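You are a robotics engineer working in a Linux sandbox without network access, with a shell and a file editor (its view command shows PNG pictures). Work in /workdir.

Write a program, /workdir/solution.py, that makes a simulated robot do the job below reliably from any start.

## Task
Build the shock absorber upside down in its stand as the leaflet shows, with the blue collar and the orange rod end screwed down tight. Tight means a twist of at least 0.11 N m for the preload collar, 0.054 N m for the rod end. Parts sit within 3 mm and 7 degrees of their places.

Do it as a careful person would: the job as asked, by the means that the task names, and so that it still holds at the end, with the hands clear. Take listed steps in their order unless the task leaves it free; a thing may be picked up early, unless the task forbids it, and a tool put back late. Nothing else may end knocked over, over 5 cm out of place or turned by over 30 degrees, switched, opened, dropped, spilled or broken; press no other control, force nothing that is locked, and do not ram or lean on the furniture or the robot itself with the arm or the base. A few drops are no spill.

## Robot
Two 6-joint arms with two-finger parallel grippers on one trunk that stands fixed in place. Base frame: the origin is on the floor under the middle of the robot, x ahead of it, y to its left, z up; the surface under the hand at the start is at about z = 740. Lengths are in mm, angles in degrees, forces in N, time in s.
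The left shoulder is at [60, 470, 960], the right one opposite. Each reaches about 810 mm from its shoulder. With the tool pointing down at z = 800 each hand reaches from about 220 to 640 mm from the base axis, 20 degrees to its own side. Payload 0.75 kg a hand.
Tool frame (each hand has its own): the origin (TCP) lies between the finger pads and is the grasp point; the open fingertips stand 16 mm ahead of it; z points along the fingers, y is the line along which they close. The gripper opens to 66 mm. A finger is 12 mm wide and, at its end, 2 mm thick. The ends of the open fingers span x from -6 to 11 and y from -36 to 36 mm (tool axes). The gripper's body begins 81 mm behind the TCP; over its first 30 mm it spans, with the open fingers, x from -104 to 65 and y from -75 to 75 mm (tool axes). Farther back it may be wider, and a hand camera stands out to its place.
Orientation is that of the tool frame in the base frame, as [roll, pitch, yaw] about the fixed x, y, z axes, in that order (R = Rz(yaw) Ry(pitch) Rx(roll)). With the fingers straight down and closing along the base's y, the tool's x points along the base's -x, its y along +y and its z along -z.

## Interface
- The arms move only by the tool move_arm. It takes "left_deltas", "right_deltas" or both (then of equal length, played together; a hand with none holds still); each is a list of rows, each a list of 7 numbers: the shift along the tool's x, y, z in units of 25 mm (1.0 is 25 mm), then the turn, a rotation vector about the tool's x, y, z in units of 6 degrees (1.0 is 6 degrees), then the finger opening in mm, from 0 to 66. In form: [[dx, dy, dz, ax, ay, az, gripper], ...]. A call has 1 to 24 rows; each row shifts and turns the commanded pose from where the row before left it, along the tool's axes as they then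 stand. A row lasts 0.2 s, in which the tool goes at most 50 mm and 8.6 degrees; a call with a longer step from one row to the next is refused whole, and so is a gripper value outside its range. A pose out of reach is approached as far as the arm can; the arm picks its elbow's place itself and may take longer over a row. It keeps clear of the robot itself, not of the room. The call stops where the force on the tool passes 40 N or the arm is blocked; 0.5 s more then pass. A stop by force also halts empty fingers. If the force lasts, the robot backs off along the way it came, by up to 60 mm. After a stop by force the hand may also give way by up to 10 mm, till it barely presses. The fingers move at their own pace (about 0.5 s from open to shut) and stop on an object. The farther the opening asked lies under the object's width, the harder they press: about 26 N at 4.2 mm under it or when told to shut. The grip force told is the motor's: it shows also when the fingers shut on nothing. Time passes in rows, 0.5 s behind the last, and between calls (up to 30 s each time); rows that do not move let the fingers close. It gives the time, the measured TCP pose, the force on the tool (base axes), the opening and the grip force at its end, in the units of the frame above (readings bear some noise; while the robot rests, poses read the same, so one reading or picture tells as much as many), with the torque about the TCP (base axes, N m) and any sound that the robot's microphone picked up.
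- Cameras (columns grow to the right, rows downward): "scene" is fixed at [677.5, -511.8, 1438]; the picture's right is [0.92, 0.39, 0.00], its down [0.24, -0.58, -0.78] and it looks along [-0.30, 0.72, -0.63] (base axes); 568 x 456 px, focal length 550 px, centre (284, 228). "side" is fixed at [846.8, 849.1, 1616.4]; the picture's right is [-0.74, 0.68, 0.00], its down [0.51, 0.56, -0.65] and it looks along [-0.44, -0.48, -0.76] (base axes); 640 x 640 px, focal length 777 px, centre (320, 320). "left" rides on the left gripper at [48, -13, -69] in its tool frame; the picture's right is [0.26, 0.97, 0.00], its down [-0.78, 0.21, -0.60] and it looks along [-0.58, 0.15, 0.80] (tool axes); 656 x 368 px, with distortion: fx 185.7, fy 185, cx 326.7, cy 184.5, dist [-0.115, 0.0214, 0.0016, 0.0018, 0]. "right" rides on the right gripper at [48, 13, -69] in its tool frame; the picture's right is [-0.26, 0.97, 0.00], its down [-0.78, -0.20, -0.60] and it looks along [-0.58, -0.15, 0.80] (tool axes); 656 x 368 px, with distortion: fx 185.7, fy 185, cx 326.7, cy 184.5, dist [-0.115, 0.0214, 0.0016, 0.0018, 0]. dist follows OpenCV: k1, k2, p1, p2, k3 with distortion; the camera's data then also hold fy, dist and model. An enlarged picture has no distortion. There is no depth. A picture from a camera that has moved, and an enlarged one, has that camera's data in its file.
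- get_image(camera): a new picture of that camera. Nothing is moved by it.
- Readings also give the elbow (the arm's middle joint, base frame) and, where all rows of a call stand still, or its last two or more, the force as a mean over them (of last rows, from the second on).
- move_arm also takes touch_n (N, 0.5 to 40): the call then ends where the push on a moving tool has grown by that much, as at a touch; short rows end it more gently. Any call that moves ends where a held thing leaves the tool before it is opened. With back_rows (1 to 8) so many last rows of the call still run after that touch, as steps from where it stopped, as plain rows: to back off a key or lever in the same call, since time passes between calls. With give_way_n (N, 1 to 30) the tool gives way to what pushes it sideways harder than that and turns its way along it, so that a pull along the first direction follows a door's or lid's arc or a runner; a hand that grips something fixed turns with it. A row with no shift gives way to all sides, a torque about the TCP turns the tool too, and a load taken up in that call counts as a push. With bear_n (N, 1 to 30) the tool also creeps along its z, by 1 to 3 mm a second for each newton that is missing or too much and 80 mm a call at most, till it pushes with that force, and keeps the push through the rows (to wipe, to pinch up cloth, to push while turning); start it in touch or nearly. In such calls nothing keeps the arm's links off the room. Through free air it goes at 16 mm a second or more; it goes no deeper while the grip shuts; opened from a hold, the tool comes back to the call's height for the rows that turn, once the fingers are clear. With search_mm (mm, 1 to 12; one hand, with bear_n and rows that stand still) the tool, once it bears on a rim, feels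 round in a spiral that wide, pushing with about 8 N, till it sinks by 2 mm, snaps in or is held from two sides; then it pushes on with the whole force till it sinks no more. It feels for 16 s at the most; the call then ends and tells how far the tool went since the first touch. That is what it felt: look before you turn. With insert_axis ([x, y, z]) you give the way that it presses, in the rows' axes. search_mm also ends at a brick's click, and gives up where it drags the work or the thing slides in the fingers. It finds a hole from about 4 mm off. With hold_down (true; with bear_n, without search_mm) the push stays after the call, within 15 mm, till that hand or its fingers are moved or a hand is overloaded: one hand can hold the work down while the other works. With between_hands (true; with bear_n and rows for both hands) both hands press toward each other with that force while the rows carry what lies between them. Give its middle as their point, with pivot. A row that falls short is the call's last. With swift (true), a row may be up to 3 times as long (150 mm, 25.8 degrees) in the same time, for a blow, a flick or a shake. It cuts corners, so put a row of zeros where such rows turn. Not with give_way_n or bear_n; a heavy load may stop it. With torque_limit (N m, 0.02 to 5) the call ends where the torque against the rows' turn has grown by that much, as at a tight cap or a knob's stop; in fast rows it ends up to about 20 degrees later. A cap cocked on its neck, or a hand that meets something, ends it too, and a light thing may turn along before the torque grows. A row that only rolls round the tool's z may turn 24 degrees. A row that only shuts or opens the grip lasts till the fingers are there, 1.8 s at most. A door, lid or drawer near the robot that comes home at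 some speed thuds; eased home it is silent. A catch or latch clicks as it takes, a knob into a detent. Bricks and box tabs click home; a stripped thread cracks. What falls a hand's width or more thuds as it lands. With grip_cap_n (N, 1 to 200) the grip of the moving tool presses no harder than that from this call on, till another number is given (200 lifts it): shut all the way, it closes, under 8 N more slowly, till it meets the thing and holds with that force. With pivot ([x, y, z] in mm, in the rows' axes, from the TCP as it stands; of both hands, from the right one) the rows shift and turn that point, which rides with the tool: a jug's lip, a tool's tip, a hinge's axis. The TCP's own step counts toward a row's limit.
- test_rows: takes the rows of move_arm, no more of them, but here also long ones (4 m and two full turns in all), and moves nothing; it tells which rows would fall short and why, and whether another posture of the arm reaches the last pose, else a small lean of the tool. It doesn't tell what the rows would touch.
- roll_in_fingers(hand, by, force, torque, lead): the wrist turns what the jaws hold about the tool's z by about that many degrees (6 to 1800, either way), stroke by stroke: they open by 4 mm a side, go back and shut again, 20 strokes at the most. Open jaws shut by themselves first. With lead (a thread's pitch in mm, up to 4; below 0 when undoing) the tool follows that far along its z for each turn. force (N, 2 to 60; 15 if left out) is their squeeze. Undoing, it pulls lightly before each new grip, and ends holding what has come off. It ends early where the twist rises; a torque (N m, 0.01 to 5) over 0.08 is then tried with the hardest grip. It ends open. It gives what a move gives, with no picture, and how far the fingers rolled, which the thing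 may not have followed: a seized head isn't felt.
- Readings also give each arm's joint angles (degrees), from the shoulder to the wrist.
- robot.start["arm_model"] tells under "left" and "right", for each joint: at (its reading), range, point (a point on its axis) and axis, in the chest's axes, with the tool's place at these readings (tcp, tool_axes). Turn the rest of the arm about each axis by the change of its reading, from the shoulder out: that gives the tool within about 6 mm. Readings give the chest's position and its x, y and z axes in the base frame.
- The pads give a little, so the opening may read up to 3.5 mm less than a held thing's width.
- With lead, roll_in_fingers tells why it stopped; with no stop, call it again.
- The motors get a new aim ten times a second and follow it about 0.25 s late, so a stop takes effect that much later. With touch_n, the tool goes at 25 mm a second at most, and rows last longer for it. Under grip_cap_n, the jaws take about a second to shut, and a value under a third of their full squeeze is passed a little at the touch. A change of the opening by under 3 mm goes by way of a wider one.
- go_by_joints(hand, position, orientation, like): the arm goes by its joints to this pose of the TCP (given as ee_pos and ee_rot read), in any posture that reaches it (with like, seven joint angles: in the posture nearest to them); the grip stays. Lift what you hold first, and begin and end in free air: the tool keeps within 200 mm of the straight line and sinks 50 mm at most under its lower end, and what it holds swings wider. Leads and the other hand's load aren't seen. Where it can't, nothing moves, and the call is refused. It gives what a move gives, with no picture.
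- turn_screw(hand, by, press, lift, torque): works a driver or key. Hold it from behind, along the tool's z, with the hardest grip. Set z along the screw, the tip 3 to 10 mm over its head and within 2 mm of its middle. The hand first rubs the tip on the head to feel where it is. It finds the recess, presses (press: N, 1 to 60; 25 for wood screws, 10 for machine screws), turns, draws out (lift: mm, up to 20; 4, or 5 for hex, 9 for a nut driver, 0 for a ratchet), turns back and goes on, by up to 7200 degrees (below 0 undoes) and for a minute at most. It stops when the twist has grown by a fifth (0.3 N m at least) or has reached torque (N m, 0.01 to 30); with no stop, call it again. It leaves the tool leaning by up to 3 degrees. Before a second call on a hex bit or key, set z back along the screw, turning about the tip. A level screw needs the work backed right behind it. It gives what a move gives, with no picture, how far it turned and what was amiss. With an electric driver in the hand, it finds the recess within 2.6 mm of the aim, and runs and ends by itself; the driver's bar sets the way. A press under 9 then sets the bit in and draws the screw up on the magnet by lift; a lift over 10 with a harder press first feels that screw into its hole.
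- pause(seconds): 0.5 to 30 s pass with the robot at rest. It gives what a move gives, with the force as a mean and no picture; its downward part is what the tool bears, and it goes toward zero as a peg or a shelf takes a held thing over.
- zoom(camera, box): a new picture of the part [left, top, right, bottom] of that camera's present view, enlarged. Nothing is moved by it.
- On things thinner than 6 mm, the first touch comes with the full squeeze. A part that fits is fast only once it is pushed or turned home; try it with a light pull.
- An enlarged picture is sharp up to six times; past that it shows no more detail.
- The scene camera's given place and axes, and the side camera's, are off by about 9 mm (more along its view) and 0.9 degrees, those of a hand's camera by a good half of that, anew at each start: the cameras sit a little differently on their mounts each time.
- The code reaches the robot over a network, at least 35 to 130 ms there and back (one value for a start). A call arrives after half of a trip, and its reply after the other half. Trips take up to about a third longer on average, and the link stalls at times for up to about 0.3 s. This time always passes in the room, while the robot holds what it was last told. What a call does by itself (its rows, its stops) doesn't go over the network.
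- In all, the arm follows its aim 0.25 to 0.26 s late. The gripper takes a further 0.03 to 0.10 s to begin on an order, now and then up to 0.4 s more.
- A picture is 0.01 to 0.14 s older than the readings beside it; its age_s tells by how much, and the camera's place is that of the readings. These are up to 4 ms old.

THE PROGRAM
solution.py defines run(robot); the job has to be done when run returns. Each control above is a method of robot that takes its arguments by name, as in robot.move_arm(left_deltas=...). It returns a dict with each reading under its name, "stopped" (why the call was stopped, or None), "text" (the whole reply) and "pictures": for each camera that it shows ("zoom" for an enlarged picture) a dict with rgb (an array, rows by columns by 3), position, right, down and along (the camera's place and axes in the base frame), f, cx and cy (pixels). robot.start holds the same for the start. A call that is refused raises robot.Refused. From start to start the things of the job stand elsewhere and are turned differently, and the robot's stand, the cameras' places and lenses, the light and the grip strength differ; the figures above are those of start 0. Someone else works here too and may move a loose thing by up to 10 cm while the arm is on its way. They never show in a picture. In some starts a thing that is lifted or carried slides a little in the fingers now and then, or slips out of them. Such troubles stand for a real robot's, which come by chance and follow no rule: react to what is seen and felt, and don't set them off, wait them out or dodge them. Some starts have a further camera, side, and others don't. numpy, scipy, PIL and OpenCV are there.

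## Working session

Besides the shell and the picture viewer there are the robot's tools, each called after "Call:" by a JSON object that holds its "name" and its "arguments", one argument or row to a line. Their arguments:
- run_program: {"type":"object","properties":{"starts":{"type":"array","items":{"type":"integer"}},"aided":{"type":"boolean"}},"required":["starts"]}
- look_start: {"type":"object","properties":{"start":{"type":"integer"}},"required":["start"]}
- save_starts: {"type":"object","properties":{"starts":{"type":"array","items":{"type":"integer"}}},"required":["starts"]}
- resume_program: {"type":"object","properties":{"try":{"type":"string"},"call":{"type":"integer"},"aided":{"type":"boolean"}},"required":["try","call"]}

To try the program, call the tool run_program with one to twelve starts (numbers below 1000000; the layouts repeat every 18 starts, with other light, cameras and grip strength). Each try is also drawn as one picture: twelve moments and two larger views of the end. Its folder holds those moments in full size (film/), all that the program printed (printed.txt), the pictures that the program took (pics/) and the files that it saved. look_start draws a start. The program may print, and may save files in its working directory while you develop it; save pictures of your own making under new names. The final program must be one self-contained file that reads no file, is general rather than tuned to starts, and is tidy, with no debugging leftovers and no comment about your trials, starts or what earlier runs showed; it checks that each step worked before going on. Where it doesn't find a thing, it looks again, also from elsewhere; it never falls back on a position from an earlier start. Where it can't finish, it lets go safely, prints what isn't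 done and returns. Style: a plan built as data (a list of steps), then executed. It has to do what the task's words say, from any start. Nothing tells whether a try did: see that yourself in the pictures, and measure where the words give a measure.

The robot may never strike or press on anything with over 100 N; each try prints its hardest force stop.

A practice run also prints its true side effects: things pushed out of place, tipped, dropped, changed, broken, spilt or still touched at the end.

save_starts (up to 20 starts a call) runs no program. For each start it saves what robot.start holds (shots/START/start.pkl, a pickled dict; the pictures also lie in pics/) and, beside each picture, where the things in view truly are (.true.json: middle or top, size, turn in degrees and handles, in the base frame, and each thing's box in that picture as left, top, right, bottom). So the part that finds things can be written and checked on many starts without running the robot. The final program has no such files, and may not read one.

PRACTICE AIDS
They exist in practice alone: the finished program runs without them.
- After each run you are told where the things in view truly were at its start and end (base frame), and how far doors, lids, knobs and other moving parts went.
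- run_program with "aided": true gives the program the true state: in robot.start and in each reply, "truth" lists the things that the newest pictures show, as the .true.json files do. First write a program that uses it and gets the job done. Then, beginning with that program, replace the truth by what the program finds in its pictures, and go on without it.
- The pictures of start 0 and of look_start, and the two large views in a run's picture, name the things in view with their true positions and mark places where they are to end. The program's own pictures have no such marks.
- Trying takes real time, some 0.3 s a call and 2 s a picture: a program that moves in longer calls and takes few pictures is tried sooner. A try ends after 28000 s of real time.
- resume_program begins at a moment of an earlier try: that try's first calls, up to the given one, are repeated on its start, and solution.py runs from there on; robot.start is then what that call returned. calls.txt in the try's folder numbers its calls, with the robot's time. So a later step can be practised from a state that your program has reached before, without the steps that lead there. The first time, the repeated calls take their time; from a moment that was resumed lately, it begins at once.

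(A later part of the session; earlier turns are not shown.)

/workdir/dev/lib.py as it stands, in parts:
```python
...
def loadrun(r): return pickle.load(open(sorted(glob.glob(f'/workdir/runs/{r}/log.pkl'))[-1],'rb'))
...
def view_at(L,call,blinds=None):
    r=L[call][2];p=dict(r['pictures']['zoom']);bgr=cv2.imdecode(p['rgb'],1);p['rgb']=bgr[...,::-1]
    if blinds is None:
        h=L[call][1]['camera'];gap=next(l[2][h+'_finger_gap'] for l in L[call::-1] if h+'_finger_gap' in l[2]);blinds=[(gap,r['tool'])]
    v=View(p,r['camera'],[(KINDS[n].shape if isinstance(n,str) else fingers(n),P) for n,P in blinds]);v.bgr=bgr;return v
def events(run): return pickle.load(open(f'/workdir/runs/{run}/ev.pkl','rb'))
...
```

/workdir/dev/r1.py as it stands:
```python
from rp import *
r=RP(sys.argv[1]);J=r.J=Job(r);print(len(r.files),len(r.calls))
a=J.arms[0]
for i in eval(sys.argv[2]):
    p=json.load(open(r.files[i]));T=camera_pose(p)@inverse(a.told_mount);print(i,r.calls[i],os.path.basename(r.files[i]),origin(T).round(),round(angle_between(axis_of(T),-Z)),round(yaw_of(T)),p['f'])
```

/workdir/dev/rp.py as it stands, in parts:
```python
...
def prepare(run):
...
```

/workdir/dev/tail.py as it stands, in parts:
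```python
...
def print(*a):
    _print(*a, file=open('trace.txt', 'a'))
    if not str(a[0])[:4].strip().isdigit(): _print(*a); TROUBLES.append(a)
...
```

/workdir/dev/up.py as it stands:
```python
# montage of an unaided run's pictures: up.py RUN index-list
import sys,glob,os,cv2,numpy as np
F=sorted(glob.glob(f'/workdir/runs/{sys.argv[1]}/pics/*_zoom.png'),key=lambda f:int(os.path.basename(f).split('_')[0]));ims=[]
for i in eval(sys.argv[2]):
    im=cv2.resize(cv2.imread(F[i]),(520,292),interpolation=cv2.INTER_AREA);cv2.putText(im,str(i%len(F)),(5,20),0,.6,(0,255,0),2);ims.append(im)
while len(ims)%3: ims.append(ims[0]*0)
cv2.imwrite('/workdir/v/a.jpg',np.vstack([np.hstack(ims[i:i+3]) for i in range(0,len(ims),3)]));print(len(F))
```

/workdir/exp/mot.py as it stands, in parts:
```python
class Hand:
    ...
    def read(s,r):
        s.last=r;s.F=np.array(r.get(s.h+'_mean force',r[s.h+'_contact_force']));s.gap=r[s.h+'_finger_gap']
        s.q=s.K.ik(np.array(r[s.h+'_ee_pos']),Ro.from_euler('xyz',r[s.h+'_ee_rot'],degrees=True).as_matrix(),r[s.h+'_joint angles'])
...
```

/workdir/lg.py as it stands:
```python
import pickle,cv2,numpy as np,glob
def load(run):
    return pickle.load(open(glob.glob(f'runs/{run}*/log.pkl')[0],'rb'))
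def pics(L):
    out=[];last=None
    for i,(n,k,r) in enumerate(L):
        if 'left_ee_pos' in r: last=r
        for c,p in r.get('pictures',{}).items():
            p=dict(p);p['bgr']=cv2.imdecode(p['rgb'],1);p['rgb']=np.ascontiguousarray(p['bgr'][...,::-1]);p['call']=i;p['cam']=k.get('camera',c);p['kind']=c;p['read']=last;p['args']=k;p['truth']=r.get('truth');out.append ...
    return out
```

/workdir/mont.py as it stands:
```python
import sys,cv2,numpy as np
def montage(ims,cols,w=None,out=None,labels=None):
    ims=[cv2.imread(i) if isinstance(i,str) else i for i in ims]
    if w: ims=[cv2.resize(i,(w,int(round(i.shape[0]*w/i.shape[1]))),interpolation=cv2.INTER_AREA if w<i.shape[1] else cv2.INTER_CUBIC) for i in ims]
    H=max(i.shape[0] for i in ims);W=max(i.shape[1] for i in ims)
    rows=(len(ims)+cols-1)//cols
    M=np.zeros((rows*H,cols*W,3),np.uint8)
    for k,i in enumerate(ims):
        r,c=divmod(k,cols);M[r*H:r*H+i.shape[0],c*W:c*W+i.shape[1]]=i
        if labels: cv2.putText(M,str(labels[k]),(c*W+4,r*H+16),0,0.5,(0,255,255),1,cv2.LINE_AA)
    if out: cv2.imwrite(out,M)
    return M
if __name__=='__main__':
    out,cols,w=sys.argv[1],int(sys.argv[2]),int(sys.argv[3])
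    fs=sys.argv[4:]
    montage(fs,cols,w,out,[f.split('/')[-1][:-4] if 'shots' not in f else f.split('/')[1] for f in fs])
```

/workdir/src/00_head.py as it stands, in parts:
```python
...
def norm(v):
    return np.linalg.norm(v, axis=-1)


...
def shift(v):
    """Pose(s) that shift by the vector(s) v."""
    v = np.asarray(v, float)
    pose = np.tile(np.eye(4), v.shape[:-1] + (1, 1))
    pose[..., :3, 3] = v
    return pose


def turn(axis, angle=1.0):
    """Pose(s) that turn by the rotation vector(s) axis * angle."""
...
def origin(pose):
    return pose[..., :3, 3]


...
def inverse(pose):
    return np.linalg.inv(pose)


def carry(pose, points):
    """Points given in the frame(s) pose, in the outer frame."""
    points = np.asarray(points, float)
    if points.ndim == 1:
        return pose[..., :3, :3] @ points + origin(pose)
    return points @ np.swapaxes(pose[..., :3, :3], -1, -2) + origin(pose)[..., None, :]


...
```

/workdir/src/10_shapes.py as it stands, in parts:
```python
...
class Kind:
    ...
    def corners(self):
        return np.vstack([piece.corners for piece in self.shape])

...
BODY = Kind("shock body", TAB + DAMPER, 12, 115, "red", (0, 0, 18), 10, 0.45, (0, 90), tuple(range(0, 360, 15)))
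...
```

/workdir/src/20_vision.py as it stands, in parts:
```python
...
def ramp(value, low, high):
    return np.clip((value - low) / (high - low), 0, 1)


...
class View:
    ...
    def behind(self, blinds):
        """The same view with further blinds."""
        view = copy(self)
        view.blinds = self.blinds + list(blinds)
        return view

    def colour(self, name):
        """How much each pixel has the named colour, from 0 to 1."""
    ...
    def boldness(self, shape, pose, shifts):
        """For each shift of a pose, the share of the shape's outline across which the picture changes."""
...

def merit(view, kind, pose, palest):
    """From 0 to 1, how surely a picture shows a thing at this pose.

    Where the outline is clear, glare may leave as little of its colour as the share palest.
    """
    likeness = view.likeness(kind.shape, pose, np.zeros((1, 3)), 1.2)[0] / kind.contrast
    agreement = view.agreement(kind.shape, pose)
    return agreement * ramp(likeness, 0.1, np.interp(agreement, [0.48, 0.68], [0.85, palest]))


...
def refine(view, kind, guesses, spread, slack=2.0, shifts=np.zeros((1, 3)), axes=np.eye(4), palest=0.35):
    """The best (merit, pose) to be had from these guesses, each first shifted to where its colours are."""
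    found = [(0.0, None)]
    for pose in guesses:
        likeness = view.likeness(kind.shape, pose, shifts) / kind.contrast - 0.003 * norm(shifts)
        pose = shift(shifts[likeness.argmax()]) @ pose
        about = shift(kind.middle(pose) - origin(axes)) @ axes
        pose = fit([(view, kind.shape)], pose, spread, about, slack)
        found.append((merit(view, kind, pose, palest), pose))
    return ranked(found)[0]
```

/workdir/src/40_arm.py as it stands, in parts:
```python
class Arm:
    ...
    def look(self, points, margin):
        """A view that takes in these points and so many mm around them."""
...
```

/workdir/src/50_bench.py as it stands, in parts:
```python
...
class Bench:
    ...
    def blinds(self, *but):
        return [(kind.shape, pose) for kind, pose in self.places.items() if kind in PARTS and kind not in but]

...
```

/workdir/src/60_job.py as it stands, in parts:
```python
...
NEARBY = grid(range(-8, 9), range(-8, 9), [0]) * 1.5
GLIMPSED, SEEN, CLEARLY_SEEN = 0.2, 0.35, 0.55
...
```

```bash
cd /workdir/dev && python r1.py 039_start211 "range(90,len(r.files))" | cut -c1-70 | head -n 90
```

```text
221 221
90 306 344_zoom.json [452.  38. 794.] 3 -92 385.6
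91 309 347_zoom.json [452.  37. 793.] 3 -96 396.1
92 311 349_zoom.json [451.  36. 792.] 3 -99 385.6
93 314 352_zoom.json [451.  35. 791.] 3 -103 373.5
94 318 356_zoom.json [452.  39. 790.] 3 -73 332.6
95 319 357_zoom.json [452.  39. 790.] 3 -73 611.9
96 330 368_zoom.json [452.  33. 796.] 2 -88 393.0
97 332 370_zoom.json [451.  32. 795.] 2 -95 419.5
98 336 375_zoom.json [449.  31. 795.] 2 -107 391.1
99 338 377_zoom.json [449.  30. 795.] 2 -109 383.0
100 342 381_zoom.json [452.  37. 793.] 2 -69 347.2
101 343 382_zoom.json [452.  37. 793.] 2 -69 611.9
102 350 389_zoom.json [451.  37. 798.] 3 -76 358.7
103 353 392_zoom.json [452.  36. 796.] 3 -80 365.3
104 355 394_zoom.json [451.  35. 795.] 2 -87 383.3
105 357 396_zoom.json [451.  35. 795.] 2 -90 394.2
106 359 398_zoom.json [451.  35. 794.] 2 -93 399.0
107 367 407_zoom.json [ 449. -308.  845.] 1 173 579.1
108 370 410_zoom.json [ 451. -310.  788.] 2 173 597.2
109 374 415_zoom.json [ 451. -311.  760.] 2 173 608.2
110 376 417_zoom.json [ 451. -311.  760.] 2 172 608.2
111 378 419_zoom.json [ 451. -311.  794.] 2 173 609.0
112 381 422_zoom.json [283.  37. 788.] 2 180 609.0
113 396 438_zoom.json [297.  28. 841.] 10 163 586.7
114 400 442_zoom.json [287.  39. 784.] 13 52 598.0
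115 405 448_zoom.json [281.  33. 755.] 13 52 609.7
116 407 450_zoom.json [282.  32. 755.] 13 52 609.7
117 409 452_zoom.json [283.  32. 788.] 13 52 610.4
118 413 456_zoom.json [471.  24. 903.] 13 144 610.4
119 414 457_zoom.json [471.  25. 903.] 13 144 505.1
120 415 458_zoom.json [471.  25. 903.] 13 144 534.9
121 419 462_zoom.json [454.  36. 890.] 14 144 610.4
122 429 473_zoom.json [453.  35. 842.] 14 143 610.4
123 434 478_zoom.json [454.  49. 924.] 3 150 552.2
124 435 479_zoom.json [454.  49. 924.] 3 150 579.1
125 438 482_zoom.json [365.  95. 881.] 18 107 575.2
126 441 485_zoom.json [376.  70. 824.] 18 101 545.5
127 447 492_zoom.json [378.  62. 796.] 18 101 438.7
128 449 494_zoom.json [378.  62. 796.] 18 101 505.1
129 451 496_zoom.json [380.  61. 833.] 18 101 505.1
130 454 499_zoom.json [470.  23. 946.] 19 129 505.6
131 455 500_zoom.json [470.  23. 946.] 19 129 506.6
132 456 501_zoom.json [470.  23. 946.] 19 129 509.2
133 462 507_zoom.json [451.  37. 932.] 19 128 505.6
134 484 530_zoom.json [450.  37. 847.] 19 128 505.6
135 489 535_zoom.json [448.  43. 923.] 3 130 559.6
136 490 536_zoom.json [448.  43. 923.] 3 130 587.4
137 496 543_zoom.json [ 500. -314.  846.] 1 165 579.1
138 499 546_zoom.json [ 502. -315.  790.] 2 171 596.5
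139 500 547_zoom.json [ 501. -315.  789.] 2 171 270.0
140 506 554_zoom.json [441.  35. 915.] 3 130 563.5
141 507 555_zoom.json [441.  35. 915.] 3 130 600.1
142 509 557_zoom.json [435.  31. 915.] 2 79 552.8
143 510 558_zoom.json [435.  31. 915.] 2 79 591.6
144 512 560_zoom.json [460.  56. 919.] 2 180 547.3
145 513 561_zoom.json [460.  56. 920.] 2 180 577.9
146 516 564_zoom.json [ 302.  160. 1049.] 3 164 318.8
147 517 565_zoom.json [ 302.  160. 1049.] 3 164 321.8
148 519 567_zoom.json [ 383.  120. 1043.] 5 164 318.8
149 520 568_zoom.json [ 383.  120. 1043.] 5 164 321.8
150 522 570_zoom.json [ 432.  139. 1044.] 15 164 318.8
151 523 571_zoom.json [ 432.  139. 1044.] 15 164 321.8
152 528 577_zoom.json [ 298. -141. 1042.] 1 166 318.8
153 529 578_zoom.json [ 298. -141. 1042.] 1 166 321.8
154 531 580_zoom.json [ 379. -103. 1048.] 6 165 318.8
155 532 581_zoom.json [ 379. -103. 1048.] 6 165 321.8
156 534 583_zoom.json [ 428. -123. 1047.] 16 165 318.8
157 535 584_zoom.json [ 428. -123. 1047.] 16 165 321.8
158 538 587_zoom.json [ 409. -340.  853.] 2 172 575.8
159 541 591_zoom.json [ 412. -343.  788.] 2 169 597.2
160 548 598_zoom.json [ 411. -342.  760.] 2 169 606.0
161 550 600_zoom.json [ 410. -342.  760.] 1 169 608.2
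162 552 602_zoom.json [ 411. -342.  795.] 1 169 609.0
163 556 606_zoom.json [289.  40. 788.] 1 165 609.0
164 573 624_zoom.json [301.  33. 843.] 10 163 587.4
165 576 627_zoom.json [300.  37. 787.] 11 154 598.7
166 582 633_zoom.json [295.  40. 756.] 11 154 609.0
167 584 635_zoom.json [295.  40. 757.] 11 154 610.4
168 586 637_zoom.json [294.  42. 788.] 11 154 610.4
169 589 640_zoom.json [448.  64. 905.] 8 -81 610.4
170 590 641_zoom.json [448.  64. 905.] 8 -81 566.7
171 591 642_zoom.json [448.  64. 905.] 8 -81 576.5
172 595 647_zoom.json [451.  42. 890.] 7 -81 610.4
173 609 661_zoom.json [450.  41. 865.] 6 -81 610.4
174 614 666_zoom.json [449.  59. 926.] 2 -80 546.7
175 615 667_zoom.json [449.  59. 926.] 2 -80 570.5
176 618 670_zoom.json [333.   6. 860.] 3 164 583.2
177 621 673_zoom.json [335.   5. 796.] 3 166 601.6
178 626 678_zoom.json [336.   4. 768.] 3 167 609.7
```

```bash
cd /workdir && python dev/up.py 039_start211 "[137,138,139,158,159,160]"
```

```text
221
```

View /workdir/v/a.jpg

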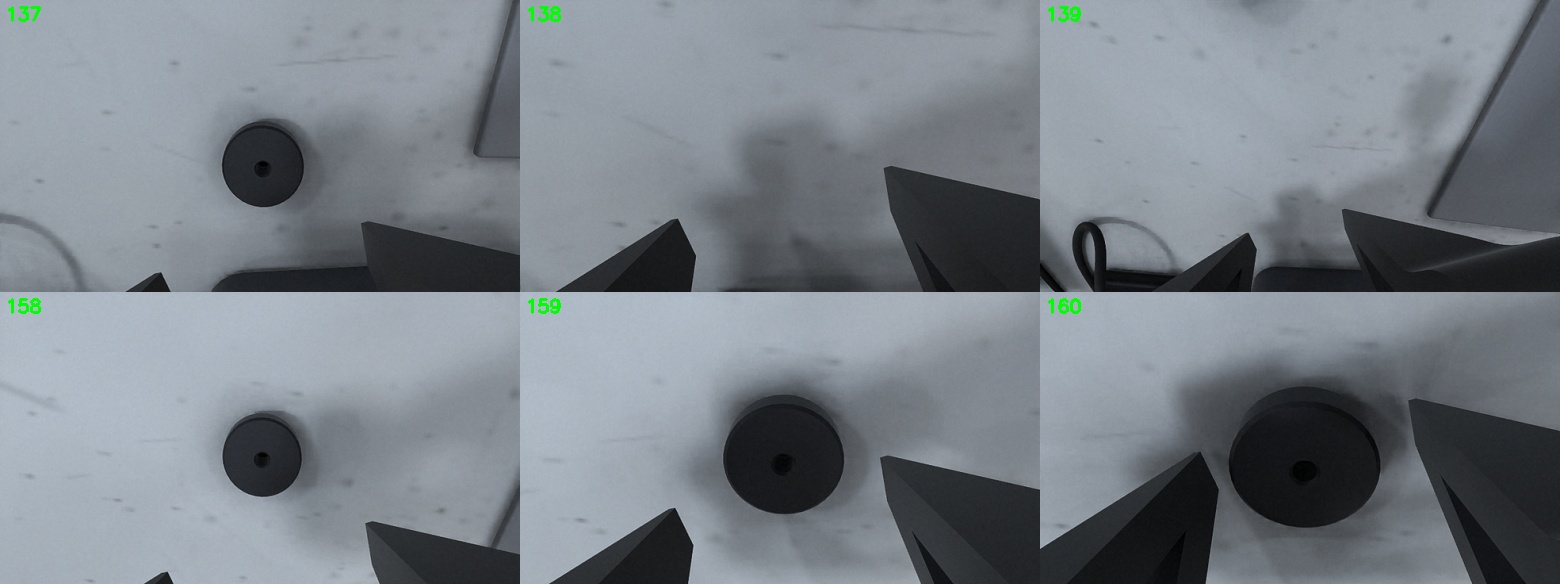

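View /workdir/v/b.jpg

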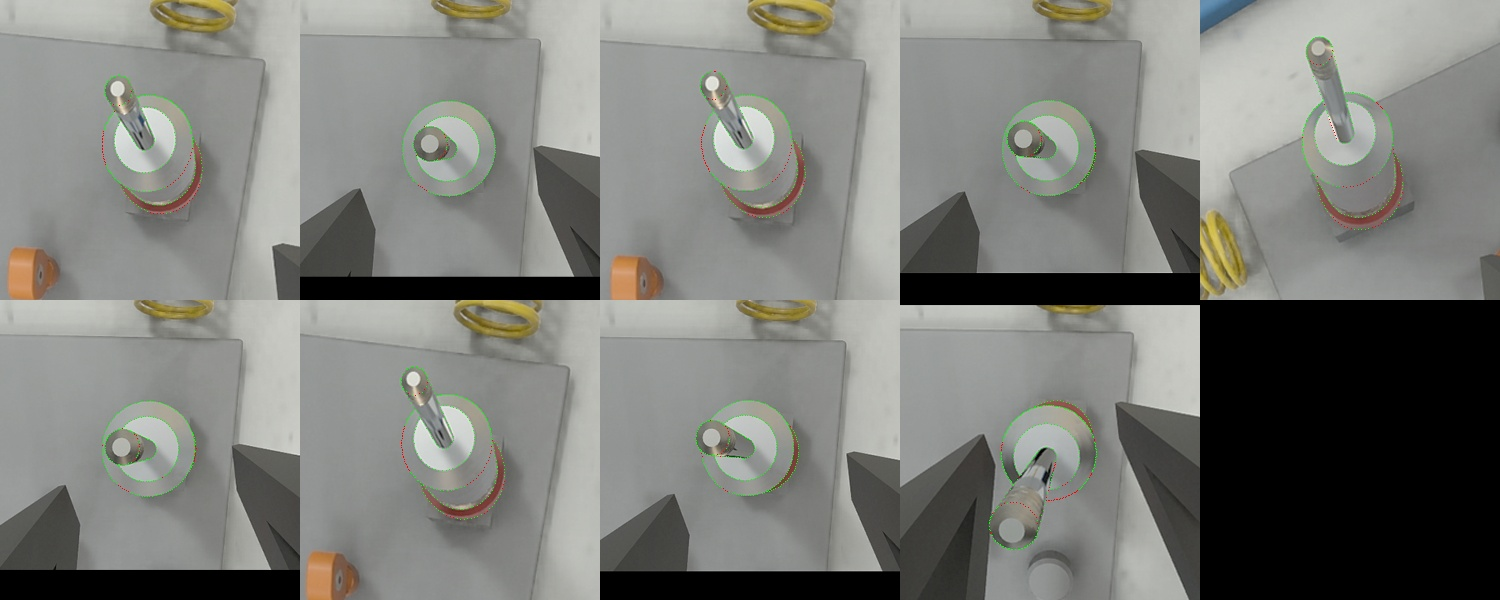

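```bash
cd /workdir && python - <<'E'
f='src/20_vision.py';s=open(f).read()
old='''def merit(view, kind, pose, palest):
'''
new='''def end_on(view, kind, pose):
    """Whether the camera looks along the shock body, whose tube then hides its colour."""
    return kind is BODY and norm(carry(inverse(pose), origin(view.camera))[:2]) < 15


def merit(view, kind, pose, palest):
'''
assert s.count(old)==1;s=s.replace(old,new)
old='''    return agreement * ramp(likeness, 0.1, np.interp(agreement, [0.48, 0.68], [0.85, palest]))
'''
new='''    by_colour = ramp(likeness, 0.1, np.interp(agreement, [0.48, 0.68], [0.85, palest]))
    return agreement * max(by_colour, end_on(view, kind, pose) * ramp(agreement, 0.5, 0.7))
'''
assert s.count(old)==1;s=s.replace(old,new)
old='''each first shifted to where its colours are."""
    found = [(0.0, None)]
    for pose in guesses:
        likeness = view.likeness(kind.shape, pose, shifts) / kind.contrast - 0.003 * norm(shifts)
        pose = shift(shifts[likeness.argmax()]) @ pose
'''
new='''each first shifted to where it matches best."""
    found = [(0.0, None)]
    for pose in guesses:
        if end_on(view, kind, pose):
            match = view.boldness(kind.shape, pose, shifts)
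        else:
            match = view.likeness(kind.shape, pose, shifts) / kind.contrast
        pose = shift(shifts[(match - 0.003 * norm(shifts)).argmax()]) @ pose
'''
assert s.count(old)==1;s=s.replace(old,new)
open(f,'w').write(s)
E
cd dev; cat ev.py; cat build.py; cat tail*.py 2>/dev/null | head -n 120; ls ../runs/*/ev.pkl | wc -l; ls ../runs/*/log.pkl | wc -l
cat > t209b.py <<'E'
from rp import *
r,J,B=prepare('039_start209');a=J.arms[1];a.gap=a.opening=34
rng=np.random.default_rng(0);sp=np.array([5,5,.3,.3,.3,0])
for i in (42,44,64,66,128,130,150,152,153):
    r.i=i;old=J.places[BODY]
    view=a.look(carry(old,BODY.corners()),14).behind(B.blinds(BODY))
    s,p=refine(view,BODY,[old],sp,shifts=NEARBY)
    near=[refine(view,BODY,[shift([*rng.uniform(-5,5,2),0])@p],sp,shifts=NEARBY) for _ in range(30)]
    far=[refine(view,BODY,[shift(carry(turn(Z,k*30),X*d))@p],sp,shifts=NEARBY) for k in range(12) for d in (10,14,25)]
    print(i,end_on(view,BODY,p),'merit %.2f'%s,origin(p-old),'near ok',sum(x[0]>SEEN and norm(origin(x[1]-p))<1 for x in near),'wrong accepted',[(round(x[0],2),norm(origin(x[1]-p)).round(1)) for x in near+far if x[0]>SEEN and norm(origin(x[1]-p))>1])
    J.places[BODY]=p
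E
python t209b.py
```

```text
from lib import *
ims=[];lab=[]
args=sys.argv[1:];N=int(os.environ.get('N',400));G=float(os.environ.get('G',.7))
for run,calls in zip(args[::2],args[1::2]):
    L=loadrun(run);E=events(run)
    for c in eval('['+calls+']'):
        es=[e for e in E if e['call']==c and e['pose'] is not None]
        if not es:
            v=view_at(L,c);ims.append(cv2.resize(v.bgr,(N,N)));lab.append(f'{run[9:]}:{c}');continue
        e=max(es,key=lambda e:e['merit']);v=view_at(L,c,e['blinds']);k=KINDS[e['kind']];P=e['pose']
        lk=v.likeness(k.shape,P,np.zeros((1,3)),1.2)[0]/k.contrast;ins=v.shows(carry(P,np.vstack([p.corners for p in k.shape if p.colour]))).mean()
        print(run,c,k.name,f"merit {e['merit']:.2f} agree {v.agreement(k.shape,P):.2f} like {lk:.2f} sight {ins:.2f}",v.size)
        ims.append(draw(v.bgr,v,[(k.shape,P)],G,crop=(k.middle(P),float(os.environ.get('Z',1.3))*np.hypot(k.radius,k.height/2)+5,N)));lab.append(f"{run[9:]}:{c} {e['merit']:.2f}")
montage(ims,min(len(ims),1600//N),N,'/workdir/v/a.jpg',lab)
import glob,sys
s=''.join(open(f).read() for f in sorted(glob.glob('/workdir/src/*.py')))
if len(sys.argv)<2 or sys.argv[1]!='final': s+=open('/workdir/dev/tail.py').read()+f"STOP_AFTER={sys.argv[1] if len(sys.argv)>1 else ''!r}\n"
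compile(s,'s','exec');open('/workdir/solution.py','w').write(s);print(len(s.split('\n')),'lines')


# ======================= development only =======================
import pickle, time, traceback
np.set_printoptions(precision=1, suppress=True, linewidth=220)
cv2.setNumThreads(1)
class Log:
    def __init__(s, robot):
        s.r = robot; s.start = robot.start; s.Refused = robot.Refused; s.truth = {}; s.age = {}; s.log = []; s.ev = []; s.log.append(('start', {}, s.slim(robot.start))); s.t = 0
    def slim(s, r):
        for t in r.get('truth', []): s.truth[t['name']] = t; s.age[t['name']] = len(s.log)
        r = {k: v for k, v in r.items()}; r['real'] = time.time(); r['text'] = r['text'][:1800]
        r['pictures'] = {c: {k: (cv2.imencode('.jpg', v[..., ::-1], [1, 96, cv2.IMWRITE_JPEG_SAMPLING_FACTOR, cv2.IMWRITE_JPEG_SAMPLING_FACTOR_444])[1] if k == 'rgb' else v) for k, v in p.items()} for c, p in r.get('pictures', {}).items()}; return r
    def __getattr__(s, n):
        def f(**k):
            if time.time() - T0 > LIMIT or len(TROUBLES) > MOST: raise SystemError('dev limit')
            r = getattr(s.r, n)(**k); s.log.append((n, k, s.slim(r))); s.t = r.get('time_s', s.t)
            x = [l for l in r['text'].split('\n') if n != 'zoom' and l and not l.startswith(('left_', 'right_', 'chest', 'time_s', 'left joints', 'right joints', 'truth', 'head pan', 'stops so far'))]
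            if x: say('   !!', ' / '.join(x)[:260])
            return r
        return f
def say(*a): print(f'{len(LOG.log)-1:4d}', *a)
TN = {'stand': 'shock stand', 'holder': 'shock parts holder'}
def versus(kind, pose):
    if pose is None: return 'none'
    t = LOG.truth.get(TN.get(kind.name, kind.name)); m = kind.middle(pose)
    s = f'{m} y{yaw_of(pose):.1f} t{angle_between(axis_of(pose), Z):.1f}'
    return s + (f" | err {m - t['centre']} y{t['yaw']:.0f} t{t['tilt']}{'' if LOG.age[t['name']] >= len(LOG.log)-2 else ' (old)'}" if t else '')
DEPTH = [0]
_spot, _refine, _view = spot, refine, Arm.view
def spot(view, kind, *a):
    DEPTH[0] += 1; r = _spot(view, kind, *a); DEPTH[0] -= 1; return r
def refine(view, kind, *a, **k):
    r = _refine(view, kind, *a, **k)
    if not DEPTH[0]:
        say(f'      see {kind.name} {r[0]:.2f}', versus(kind, r[1]))
        LOG.ev.append(dict(call=view.call, kind=kind.name, merit=r[0], pose=r[1], camera=view.camera, args=a, kw=k, blinds=[(next((K.name for K in (STAND, *PARTS) if K.shape is sh), view.gap), P) for sh, P in view.blinds]))
    return r
def view_(self, box):
    v = _view(self, box); v.call = len(LOG.log) - 1; v.gap = self.gap; LOG.log[-1][2]['camera'] = v.camera; LOG.log[-1][2]['tool'] = self.pose; return v
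Arm.view = view_
def trace(cls, name, after, before=None):
    f = getattr(cls, name)
    def g(self, *a, **k):
        if before: say(before(self, *a))
        r = f(self, *a, **k); x = after and after(self, r, *a)
        if x: say(x)
        return r
    setattr(cls, name, g)
TR = []
def _l(s, r, point, line, height, *a):
    x = f'      lower to {height:.1f} {r} ' + ' '.join(f'({p[0]:.1f},{p[1]:.1f},{p[2] + origin(line)[2] - height:.1f}|{F:.0f})' for P, F in TR for p in [carry(inverse(line) @ P, point)]); return x
_lower, _settle = Arm.lower, Arm.settle
def lower_(s, *a): TR.clear(); r = _lower(s, *a); say(_l(s, r, *a)); return r
def settle_(s, goal, point, *a):
    TR.clear(); TR.append((s.pose, 0)); _settle(s, goal, point, *a); say('      settle', *[carry(P, point) - carry(goal, point) for P, F in TR], f'ang {angle_between(axis_of(goal), axis_of(s.pose)):.1f} F{TR[-1][1]:.0f}')
Arm.lower, Arm.settle = lower_, settle_
def _s(s, r, *a):
    e = LOG.log[-1][2]; TR.append((s.pose, e[s.hand + '_contact_force'][2])); e['qc'] = s.command; e['q'] = s.reading
trace(Arm, '_send', _s)
trace(Arm, 'grip', lambda s, r, o: f'      grip {s.hand} {o:.0f} -> {s.gap}' if o == 0 else '')
TW = []
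trace(Arm, 'roll', lambda s, r, *a: TW.append(f'{s.angles[5]:.0f}:{s.twist:.2f}/{s.push:.0f}' + ('S' if r else '')))
def rel(kind):
    T = LOG.truth
    return f"rel {wrap(T[kind.name]['yaw'] - T['shock body']['yaw'])} z {T[kind.name]['centre'][2]} stand {T['shock stand']['yaw']}" if T else ''
trace(Job, 'leave', None, lambda s, a: f'    leave {a.load.name} ' + rel(a.load))
def _w(s, r, arm, h, *a): kind = COLLAR if h is HANDLING[COLLAR] else ROD_END; x = f'    wind {r} {s.turned[kind]:.0f} {rel(kind)} gap {arm.gap} ' + ' '.join(TW); TW.clear(); return x
trace(Job, 'pull_tight', _w)
trace(Job, 'choose_grasp', lambda s, g, k: f'    grasp {k.name} {g.cost:.1f} ' + (f'{g.arm.hand} direct={g.direct} lean {angle_between(axis_of(g.grip), -Z):.0f} q {g.arm.linkage.angles(g.place @ g.grip).round()}' if g.arm else ''))
trace(Job, 'recognise', lambda s, r, k, v: f'    recognise {k.name} {r} ' + versus(k, s.places.get(k)))
trace(Job, 'examine_shaft', lambda s, r, a: f'      shaft tip off {carry(inverse(s.bench.seated(BODY)) @ s.places[BODY], Z * 115)} ' + versus(BODY, s.places[BODY]))
trace(Job, 'examine_load', lambda s, r, a: f'      in hand {carry(a.load_pose, Z * HANDLING[a.load].hold)} axis {np.degrees(axis_of(a.load_pose)[:2])} gap {a.gap}')
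trace(Job, 'travel', lambda s, r, a, g: f'    travel {a.hand} {origin(g).round()} err {origin(a.pose) - origin(g)} q {a.angles.round()}')
for _n in ('set_down', 'insert'): trace(Job, _n, None, lambda s, a, _n=_n: f'  {_n} {a.load.name}')
_perform, _run = perform, run
def perform(robot, job, step):
    say(f'STEP {step.what}  t={LOG.t:.0f} real={time.time() - T0:.0f} cpu={time.process_time():.0f} slid={job.bench.slid}')
    if step.what == 'put the preload collar on' and layout_of() in FORCE:
        job.bench.note(COLLAR, COLLAR.overturned(job.places[COLLAR])); say('   !! FAKE FLIP')
    if step.what == 'put the spring seat on' and layout_of() in FORCE2:
        object.__setattr__(SEAT, 'reversible', True); job.bench.note(SEAT, SEAT.overturned(job.places[SEAT])); say('   !! FAKE FLIP')
    r = _perform(robot, job, step)
    if step.action.__name__ == 'calibrate': say('offsets', *[(a.offsets * 10).round() / 10 for a in job.arms])
    return r and step.what != STOP_AFTER and not (layout_of() in FORCE and step.what.startswith('screw the pre'))
def run(robot):
    global LOG, T0
    LOG = Log(robot); T0 = time.time()
    try: _run(LOG)
    except Exception: print(traceback.format_exc())
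    finally: pickle.dump(LOG.log, open('log.pkl', 'wb')); pickle.dump(LOG.ev, open('ev.pkl', 'wb'))
_print = print
def print(*a):
    _print(*a, file=open('trace.txt', 'a'))
    if not str(a[0])[:4].strip().isdigit(): _print(*a); TROUBLES.append(a)
STANDS = {0: [352.0, 237.0], 1: [459.0, 65.0], 2: [482.0, 187.0], 3: [375.0, 115.0], 4: [447.0, 132.0], 5: [487.0, 139.0], 6: [393.0, 208.0], 7: [467.0, 225.0], 8: [436.0, 225.0], 9: [502.0, 119.0], 10: [425.0, 242.0], 11: [363.0, 130.0], 12: [455.0, 183.0], 13: [465.0, 11.0], 14: [341.0, 84.0], 15: [413.0, 109.0], 16: [381.0, 127.0], 17: [346.0, 226.0]}
_move = Arm.move
def move_(arm, goal, step=25.0):
    if arm.load and step == 10 and 'truth' in LOG.start:
        t = next((t for l in LOG.log for t in l[2].get('truth', []) if t['name'] == 'shock stand'))
        layout = min(STANDS, key=lambda k: norm(np.array(STANDS[k]) - t['centre'][:2]))
        if arm.load in FAKE.get(layout, []):
            FAKE[layout].remove(arm.load); a = 1.7 * layout + len(FAKE[layout]); side = (6 + 6 * (arm.load is BODY)) * np.array([np.cos(a), np.sin(a), -.5])
            _move(arm, shift(side) @ goal @ turn(Y, 7), 10); say('   !! FAKE DROP', arm.load.name, origin(arm.pose))
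            arm.grip(arm.gap + 6); _move(arm, shift(Z * 45) @ arm.pose); arm.grip(0); raise Trouble('fake drop')
    _move(arm, goal, step)
Arm.move = move_
trace(Arm, 'trim', lambda s, r, d: f'      trim {s.hand} {d:.1f}')
trace(Arm, 'drag', lambda s, r, w: f'      drag {w} to {origin(s.pose)}', lambda s, w: f'      drag from {origin(s.pose)}')
def layout_of():
    t = next((t for l in LOG.log for t in l[2].get('truth', []) if t['name'] == 'shock stand'), None)
    return t and min(STANDS, key=lambda k: norm(np.array(STANDS[k]) - t['centre'][:2]))
_sd = Job.set_down
def sd_(s, arm):
    k = arm.load; _sd(s, arm)
    if k is SEAT and SEAT.reversible and upright(s.places[SEAT]): object.__setattr__(SEAT, 'reversible', False); say('   !! FAKE OVER')
Job.set_down = sd_
FORCE = (); FORCE2 = ()
FAKE = {}
TROUBLES = []; LIMIT = 4500; MOST = 8
111
141
42 False merit 0.82 [-1.51  1.11  0.31] near ok 30 wrong accepted []
44 True merit 0.94 [-0.22 -0.28 -0.05] near ok 30 wrong accepted [(np.float64(0.76), np.float64(1.3))]
64 False merit 0.82 [0.23 0.38 0.11] near ok 30 wrong accepted []
66 True merit 0.93 [-0.36 -0.08 -0.12] near ok 30 wrong accepted []
128 False merit 0.84 [ 2.72 -0.6   0.46] near ok 30 wrong accepted []
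130 True merit 0.91 [-2.92  0.32 -0.34] near ok 30 wrong accepted []
150 False merit 0.83 [0.56 0.45 0.08] near ok 30 wrong accepted []
152 True merit 0.92 [-0.09 -0.22 -0.19] near ok 30 wrong accepted []
153 True merit 0.74 [-0.73 -0.89 -0.28] near ok 30 wrong accepted []
```

```bash
cd /workdir/dev && cat > t209c.py <<'E'
from lib import *
n=m=0
for f in sorted(glob.glob('/workdir/runs/03[0-9]*/ev.pkl')+glob.glob('/workdir/runs/029*/ev.pkl')):
    run=f.split('/')[-2];L=None
    for e in events(run):
        if e['kind']!='shock body': continue
        n+=1;v=type('V',(),{'camera':e['camera']})
        if not any(end_on(v,BODY,g) for g in list(e['args'][0])+([e['pose']] if e['pose'] is not None else [])): continue
        m+=1;L=L or loadrun(run);view=view_at(L,e['call'],e['blinds'])
        s,p=refine(view,BODY,*e['args'],**e['kw'])
        print(run,e['call'],'old %.2f new %.2f'%(e['merit'],s),None if p is None or e['pose'] is None else norm(origin(p-e['pose'])).round(2),'from guess',None if p is None else norm(origin(p-e['args'][0][0])).round(1),list(e['kw']))
print(n,m)
E
timeout 550 python t209c.py
```

```text
029_start105 98 old 0.87 new 0.87 0.0 from guess 0.2 ['shifts']
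029_start107 428 old 0.06 new 0.05 0.23 from guess 30.5 ['axes']
029_start107 694 old 0.08 new 0.09 0.82 from guess 19.7 ['axes']
029_start107 699 old 0.00 new 0.00 None from guess 9.2 ['axes']
029_start107 929 old 0.07 new 0.07 0.01 from guess 1.6 ['axes']
029_start107 950 old 0.10 new 0.10 0.06 from guess 28.2 ['axes']
029_start107 955 old 0.06 new 0.06 0.08 from guess 24.1 ['axes']
030_start129 90 old 0.91 new 0.91 0.0 from guess 0.8 ['shifts']
030_start137 99 old 0.89 new 0.88 0.0 from guess 0.5 ['shifts']
030_start137 101 old 0.91 new 0.91 0.0 from guess 0.2 ['axes']
030_start137 106 old 0.88 new 0.89 0.01 from guess 0.1 ['axes']
030_start137 109 old 0.90 new 0.90 0.0 from guess 0.0 ['axes']
030_start137 119 old 0.59 new 0.59 0.06 from guess 0.3 ['axes']
030_start137 119 old 0.90 new 0.90 0.01 from guess 0.7 ['axes']
030_start137 131 old 0.90 new 0.90 0.0 from guess 1.3 ['axes']
033_start147 88 old 0.92 new 0.92 0.0 from guess 1.8 ['shifts']
034_start159 109 old 0.73 new 0.73 0.03 from guess 0.5 ['shifts']
034_start159 111 old 0.69 new 0.69 0.01 from guess 0.4 ['axes']
034_start159 111 old 0.69 new 0.69 0.0 from guess 0.4 ['axes']
034_start159 116 old 0.74 new 0.74 0.01 from guess 0.0 ['axes']
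034_start159 116 old 0.82 new 0.82 0.01 from guess 0.3 ['axes']
034_start159 119 old 0.90 new 0.90 0.0 from guess 0.3 ['axes']
034_start159 124 old 0.88 new 0.88 0.01 from guess 0.0 ['axes']
034_start159 133 old 0.00 new 0.86 None from guess 0.6 ['axes']
034_start159 133 old 0.00 new 0.79 None from guess 0.9 ['axes']
034_start173 93 old 0.83 new 0.83 0.01 from guess 0.3 ['shifts']
034_start173 95 old 0.83 new 0.84 0.01 from guess 0.3 ['axes']
034_start173 100 old 0.88 new 0.88 0.01 from guess 0.1 ['axes']
034_start173 103 old 0.86 new 0.86 0.0 from guess 0.1 ['axes']
034_start173 112 old 0.84 new 0.84 0.01 from guess 0.1 ['axes']
034_start173 123 old 0.81 new 0.81 0.0 from guess 0.7 ['axes']
035_start165 90 old 0.91 new 0.91 0.01 from guess 0.9 ['shifts']
035_start177 135 old 0.79 new 0.81 0.44 from guess 0.4 ['shifts']
035_start177 137 old 0.32 new 0.33 0.1 from guess 1.7 ['axes']
035_start177 137 old 0.84 new 0.84 0.0 from guess 1.4 ['axes']
035_start177 142 old 0.79 new 0.79 0.0 from guess 0.1 ['axes']
035_start177 145 old 0.89 new 0.89 0.0 from guess 0.2 ['axes']
035_start177 154 old 0.86 new 0.86 0.0 from guess 0.0 ['axes']
035_start177 163 old 0.88 new 0.88 0.0 from guess 0.0 ['axes']
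036_start147 90 old 0.91 new 0.92 0.0 from guess 1.7 ['shifts']
1555 40
```

```bash
cd /workdir/dev && python build.py final && python lint.py; cd .. && cp solution.py snap/final040.py && mkdir -p snap/src040 && cp src/*.py snap/src040/ && diff snap/final038.py solution.py
```

```text
2016 lines
unused length in rectangle
unused width in rectangle
unused z in rectangle
unused arc in rectangle
unused gap in fingers
unused .0 in genexpr
unused pixels in boldness
unused .0 in genexpr
unused .0 in genexpr
unused .0 in genexpr
unused now in residuals
unused allowed in spot
unused .0 in genexpr
unused .0 in genexpr
unused surest in credible
unused offsets in residuals
unused kind in residuals
unused .0 in genexpr
unused .0 in genexpr
unused .0 in genexpr
unused kind in leans
unused .0 in genexpr
unused but in blinds
unused but in solids
unused .0 in genexpr
unused .0 in genexpr
unused arm in mounting_costs
unused .0 in genexpr
unused hangs in unloading_costs
unused .0 in genexpr
unused .0 in genexpr
unused robot in __init__
unused .0 in genexpr
unused wanted in survey
unused .0 in genexpr
unused .0 in genexpr
unused .0 in genexpr
unused middle in examine
unused .0 in genexpr
unused .0 in genexpr
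unused .0 in genexpr
579a580,584
> def end_on(view, kind, pose):
>     """Whether the camera looks along the shock body, whose tube then hides its colour."""
>     return kind is BODY and norm(carry(inverse(pose), origin(view.camera))[:2]) < 15
> 
> 
587c592,593
<     return agreement * ramp(likeness, 0.1, np.interp(agreement, [0.48, 0.68], [0.85, palest]))
---
>     by_colour = ramp(likeness, 0.1, np.interp(agreement, [0.48, 0.68], [0.85, palest]))
>     return agreement * max(by_colour, end_on(view, kind, pose) * ramp(agreement, 0.5, 0.7))
612c618
<     """The best (merit, pose) to be had from these guesses, each first shifted to where its colours are."""
---
>     """The best (merit, pose) to be had from these guesses, each first shifted to where it matches best."""
615,616c621,625
<         likeness = view.likeness(kind.shape, pose, shifts) / kind.contrast - 0.003 * norm(shifts)
<         pose = shift(shifts[likeness.argmax()]) @ pose
---
>         if end_on(view, kind, pose):
>             match = view.boldness(kind.shape, pose, shifts)
>         else:
>             match = view.likeness(kind.shape, pose, shifts) / kind.contrast
>         pose = shift(shifts[(match - 0.003 * norm(shifts)).argmax()]) @ pose
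```

Call:
{"name": "run_program", "arguments": {
  "starts": [209,218,219,220,221,222,223,224,225,227,229,231],
  "aided": false
}}

```text
start 209: the program ran to its end; ended at 1192 s after 716 calls; force stops 0; side effects: none; picture: runs/041_start209/film.png
truly, at the start (base frame, mm): shock stand middle [363.0, 130.0, 755.0], turned -123.0 degrees; shock body middle [483.0, -77.0, 804.0], turned -94.0 degrees; bump stop middle [453.0, 190.0, 745.0], turned -49.0 degrees; coil spring middle [491.0, 0.0, 752.0], turned 175.0 degrees; spring seat middle [315.0, -82.0, 746.0], turned 4.0 degrees; preload collar middle [501.0, -205.0, 750.0], turned 99.0 degrees; rod end middle [444.0, -109.0, 759.0], turned 90.0 degrees; leaflet middle [407.0, 448.0, 873.0], turned -96.0 degrees; spare tailgate middle [593.0, 264.0, 745.0], turned -101.0 degrees; shock parts holder middle [448.0, -125.0, 751.0], turned -94.0 degrees; roof hatch middle [593.0, 413.0, 744.0], turned -73.0 degrees; spare hood middle [611.0, 100.0, 744.0], turned -77.0 degrees; throttle lever middle [590.0, -171.0, 796.0], slid to -0.0 (shut -22.0, open 22.0); nylon mount block middle [578.0, 522.0, 753.0], turned -109.0 degrees; sponge middle [720.0, 190.0, 756.0]; paint cup middle [700.0, 405.0, 771.0], turned -90.0 degrees
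truly, at the end (base frame, mm): shock stand middle [365.0, 129.0, 755.0], turned -130.0 degrees; shock body middle [365.0, 129.0, 813.0], turned -133.0 degrees; bump stop middle [365.0, 129.0, 832.0], turned -33.0 degrees; coil spring middle [365.0, 130.0, 821.0], turned 167.0 degrees; spring seat middle [365.0, 129.0, 855.0], turned 83.0 degrees; preload collar middle [365.0, 129.0, 785.0], turned 93.0 degrees; rod end middle [365.0, 129.0, 875.0], turned -13.0 degrees; leaflet middle [407.0, 448.0, 873.0], turned -96.0 degrees; temperature dial middle [462.0, -552.0, 816.0], turned to 0.0 degrees (shut 0.0, open 240.0); right tow shackle middle [428.0, -610.0, 827.0], turned to 0.0 degrees (shut 0.0, open 100.0); sandpaper sheet middle [383.0, -546.0, 741.0], its own corners [[406.0, -494.0, 740.0], [327.0, -536.0, 740.0], [360.0, -598.0, 740.0], [439.0, -556.0, 740.0]], 100% lying open; soldering station middle [567.0, -550.0, 794.0], turned -90.0 degrees; iron cord middle [534.0, -425.0, 748.0]; left front truck wheel middle [304.0, -706.0, 793.0], turned to 0.0 degrees (shut 0.0, open 360.0)
truly, parts that move: throttle lever slides from -22 (shut) to 22 (open) mm: -0 at the start, -0 to -0 on the way, -0 at the end; transmitter power switch turns from -12 (shut) to 12 (open) degrees: -12 at the start, -12 to -12 on the way, -12 at the end; steering wheel turns from -35 (shut) to 35 (open) degrees: -0 at the start, -0 to -0 on the way, -0 at the end; temperature dial turns from 0 (shut) to 240 (open) degrees: 0 at the start, 0 to 0 on the way, 0 at the end; right tow shackle turns from 0 (shut) to 100 (open) degrees: 0 at the start, 0 to 0 on the way, 0 at the end; left front truck wheel turns from 0 (shut) to 360 (open) degrees: 0 at the start, 0 to 0 on the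 way, 0 at the end
The shock absorber is built.

start 218: the program ran to its end; ended at 1257 s after 771 calls; force stops 0; side effects: none; picture: runs/041_start218/film.png
truly, at the start (base frame, mm): shock stand middle [482.0, 187.0, 755.0], turned -66.0 degrees; shock body middle [512.0, 31.0, 804.0], turned -94.0 degrees; bump stop middle [449.0, -140.0, 745.0], turned 140.0 degrees; coil spring middle [370.0, 1.0, 772.0], turned -21.0 degrees; spring seat middle [519.0, -194.0, 746.0], turned 39.0 degrees; preload collar middle [534.0, -58.0, 750.0], turned -67.0 degrees; rod end middle [384.0, -66.0, 753.0], turned 83.0 degrees; shock parts holder middle [476.0, -16.0, 751.0], turned -94.0 degrees; transmitter power switch middle [628.0, -158.0, 780.0], turned to -12.0 degrees (shut -12.0, open 12.0); throttle lever middle [640.0, -121.0, 796.0], slid to -0.0 (shut -22.0, open 22.0); steering wheel middle [646.0, -205.0, 789.0], turned to -0.0 degrees (shut -35.0, open 35.0); transmitter battery middle [663.0, -155.0, 786.0], turned -86.0 degrees; radio transmitter middle [657.0, -164.0, 788.0], turned -86.0 degrees; leaflet middle [442.0, 505.0, 873.0], turned -90.0 degrees; spare hood middle [661.0, 150.0, 744.0], turned -77.0 degrees
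truly, at the end (base frame, mm): shock stand middle [487.0, 185.0, 755.0], turned -69.0 degrees; shock body middle [487.0, 185.0, 813.0], turned -73.0 degrees; bump stop middle [487.0, 185.0, 832.0], turned -51.0 degrees; coil spring middle [487.0, 185.0, 821.0], turned 37.0 degrees; spring seat middle [487.0, 185.0, 855.0], turned -40.0 degrees; preload collar middle [487.0, 185.0, 785.0], turned 38.0 degrees; rod end middle [487.0, 185.0, 875.0], turned 168.0 degrees; leaflet middle [442.0, 505.0, 873.0], turned -90.0 degrees; left tow shackle middle [422.0, -560.0, 827.0], turned to 0.0 degrees (shut 0.0, open 100.0); right tow shackle middle [478.0, -560.0, 827.0], turned to 0.0 degrees (shut 0.0, open 100.0); temperature dial middle [512.0, -502.0, 816.0], turned to 0.0 degrees (shut 0.0, open 240.0); soldering station switch middle [494.0, -454.0, 762.0], turned to -12.0 degrees (shut -12.0, open 12.0); sandpaper sheet middle [433.0, -496.0, 741.0], its own corners [[456.0, -444.0, 740.0], [377.0, -486.0, 740.0], [410.0, -548.0, 740.0], [489.0, -506.0, 740.0]], 100% lying open; tie rod middle [438.0, -623.0, 806.0], slid to 0.0 (shut -8.0, open 8.0); left front truck wheel middle [354.0, -656.0, 793.0], turned to 0.0 degrees (shut 0.0, open 360.0); left steering knuckle middle [380.0, -653.0, 795.0], turned to 0.0 degrees (shut -14.0, open 14.0)
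truly, parts that move: transmitter power switch turns from -12 (shut) to 12 (open) degrees: -12 at the start, -12 to -12 on the way, -12 at the end; throttle lever slides from -22 (shut) to 22 (open) mm: -0 at the start, -0 to -0 on the way, -0 at the end; steering wheel turns from -35 (shut) to 35 (open) degrees: -0 at the start, -0 to -0 on the way, -0 at the end; left tow shackle turns from 0 (shut) to 100 (open) degrees: 0 at the start, 0 to 0 on the way, 0 at the end; temperature dial turns from 0 (shut) to 240 (open) degrees: 0 at the start, 0 to 0 on the way, 0 at the end; right tow shackle turns from 0 (shut) to 100 (open) degrees: 0 at the start, 0 to 0 on the way, 0 at the end; soldering station switch turns from -12 (shut) to 12 (open) degrees: -12 at the start, -12 to -12 on the way, -12 at the end; tie rod slides from -8 (shut) to 8 (open) mm: 0 at the start, 0 to 0 on the way, 0 at the end
The shock absorber is built.

start 219: the program ran to its end; ended at 1155 s after 737 calls; force stops 0; side effects: none; picture: runs/041_start219/film.png
truly, at the start (base frame, mm): shock stand middle [375.0, 116.0, 755.0], turned 62.0 degrees; shock body middle [389.0, -75.0, 804.0], turned -80.0 degrees; bump stop middle [462.0, -5.0, 745.0], turned 61.0 degrees; coil spring middle [388.0, 14.0, 772.0], turned 71.0 degrees; spring seat middle [469.0, -85.0, 746.0], turned 104.0 degrees; preload collar middle [312.0, -206.0, 748.0], turned 169.0 degrees; rod end middle [252.0, 12.0, 753.0], turned 57.0 degrees; shock parts holder middle [366.0, -130.0, 751.0], turned -80.0 degrees; lamp board jig middle [535.0, -110.0, 749.0], turned -90.0 degrees; throttle lever middle [540.0, -221.0, 796.0], slid to -0.0 (shut -22.0, open 22.0); transmitter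 power switch middle [528.0, -258.0, 780.0], turned to -12.0 degrees (shut -12.0, open 12.0); transmitter battery middle [563.0, -255.0, 786.0], turned -86.0 degrees; spare hood middle [561.0, 51.0, 744.0], turned -77.0 degrees; radio transmitter middle [557.0, -264.0, 788.0], turned -86.0 degrees; print support scrap middle [608.0, -82.0, 747.0], turned -60.0 degrees; lamp lead middle [600.0, -147.0, 744.0]
truly, at the end (base frame, mm): shock stand middle [377.0, 115.0, 755.0], turned 59.0 degrees; shock body middle [377.0, 115.0, 813.0], turned 56.0 degrees; bump stop middle [377.0, 115.0, 832.0], turned -151.0 degrees; coil spring middle [377.0, 115.0, 821.0], turned 56.0 degrees; spring seat middle [377.0, 115.0, 855.0], turned 133.0 degrees; preload collar middle [377.0, 115.0, 785.0], turned 160.0 degrees; rod end middle [377.0, 115.0, 875.0], turned 175.0 degrees; leaflet middle [360.0, 445.0, 873.0], turned -89.0 degrees; temperature dial middle [412.0, -602.0, 816.0], turned to 0.0 degrees (shut 0.0, open 240.0); left tow shackle middle [322.0, -660.0, 827.0], turned to 0.0 degrees (shut 0.0, open 100.0); soldering station switch middle [394.0, -554.0, 762.0], turned to -12.0 degrees (shut -12.0, open 12.0); right tow shackle middle [378.0, -660.0, 827.0], turned to 0.0 degrees (shut 0.0, open 100.0); soldering station middle [517.0, -599.0, 794.0], turned -90.0 degrees; steering wheel middle [546.0, -305.0, 789.0], turned to -0.0 degrees (shut -35.0, open 35.0); iron cord middle [484.0, -475.0, 748.0]; sandpaper sheet middle [333.0, -596.0, 741.0], its own corners [[356.0, -544.0, 740.0], [277.0, -586.0, 740.0], [310.0, -648.0, 740.0], [389.0, -606.0, 740.0]], 100% lying open
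truly, parts that move: throttle lever slides from -22 (shut) to 22 (open) mm: -0 at the start, -0 to -0 on the way, -0 at the end; transmitter power switch turns from -12 (shut) to 12 (open) degrees: -12 at the start, -12 to -12 on the way, -12 at the end; steering wheel turns from -35 (shut) to 35 (open) degrees: -0 at the start, -0 to -0 on the way, -0 at the end; temperature dial turns from 0 (shut) to 240 (open) degrees: 0 at the start, 0 to 0 on the way, 0 at the end; soldering station switch turns from -12 (shut) to 12 (open) degrees: -12 at the start, -12 to -12 on the way, -12 at the end; left tow shackle turns from 0 (shut) to 100 (open) degrees: 0 at the start, 0 to 0 on the way, 0 at the end; right tow shackle turns from 0 (shut) to 100 (open) degrees: 0 at the start, 0 to 0 on the way, 0 at the end
The shock absorber is built.

start 220: the program ran to its end; ended at 1046 s after 700 calls; force stops 0; side effects: none; picture: runs/041_start220/film.png
truly, at the start (base frame, mm): shock stand middle [447.0, 132.0, 755.0], turned 74.0 degrees; shock body middle [487.0, -41.0, 804.0], turned -93.0 degrees; bump stop middle [454.0, -255.0, 745.0], turned 82.0 degrees; coil spring middle [326.0, -37.0, 772.0], turned 96.0 degrees; spring seat middle [340.0, 133.0, 746.0], turned 23.0 degrees; preload collar middle [529.0, 40.0, 744.0], turned 99.0 degrees; rod end middle [294.0, -116.0, 753.0], turned 100.0 degrees; shock parts holder middle [452.0, -89.0, 751.0], turned -93.0 degrees; throttle lever middle [590.0, -171.0, 796.0], slid to -0.0 (shut -22.0, open 22.0); transmitter power switch middle [578.0, -208.0, 780.0], turned to -12.0 degrees (shut -12.0, open 12.0); leaflet middle [423.0, 438.0, 873.0], turned -90.0 degrees; steering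 wheel middle [596.0, -255.0, 789.0], turned to -0.0 degrees (shut -35.0, open 35.0); transmitter battery middle [613.0, -205.0, 786.0], turned -86.0 degrees; lamp board jig middle [585.0, -60.0, 749.0], turned -90.0 degrees; radio transmitter middle [607.0, -214.0, 788.0], turned -86.0 degrees; spare hood middle [611.0, 100.0, 744.0], turned -77.0 degrees
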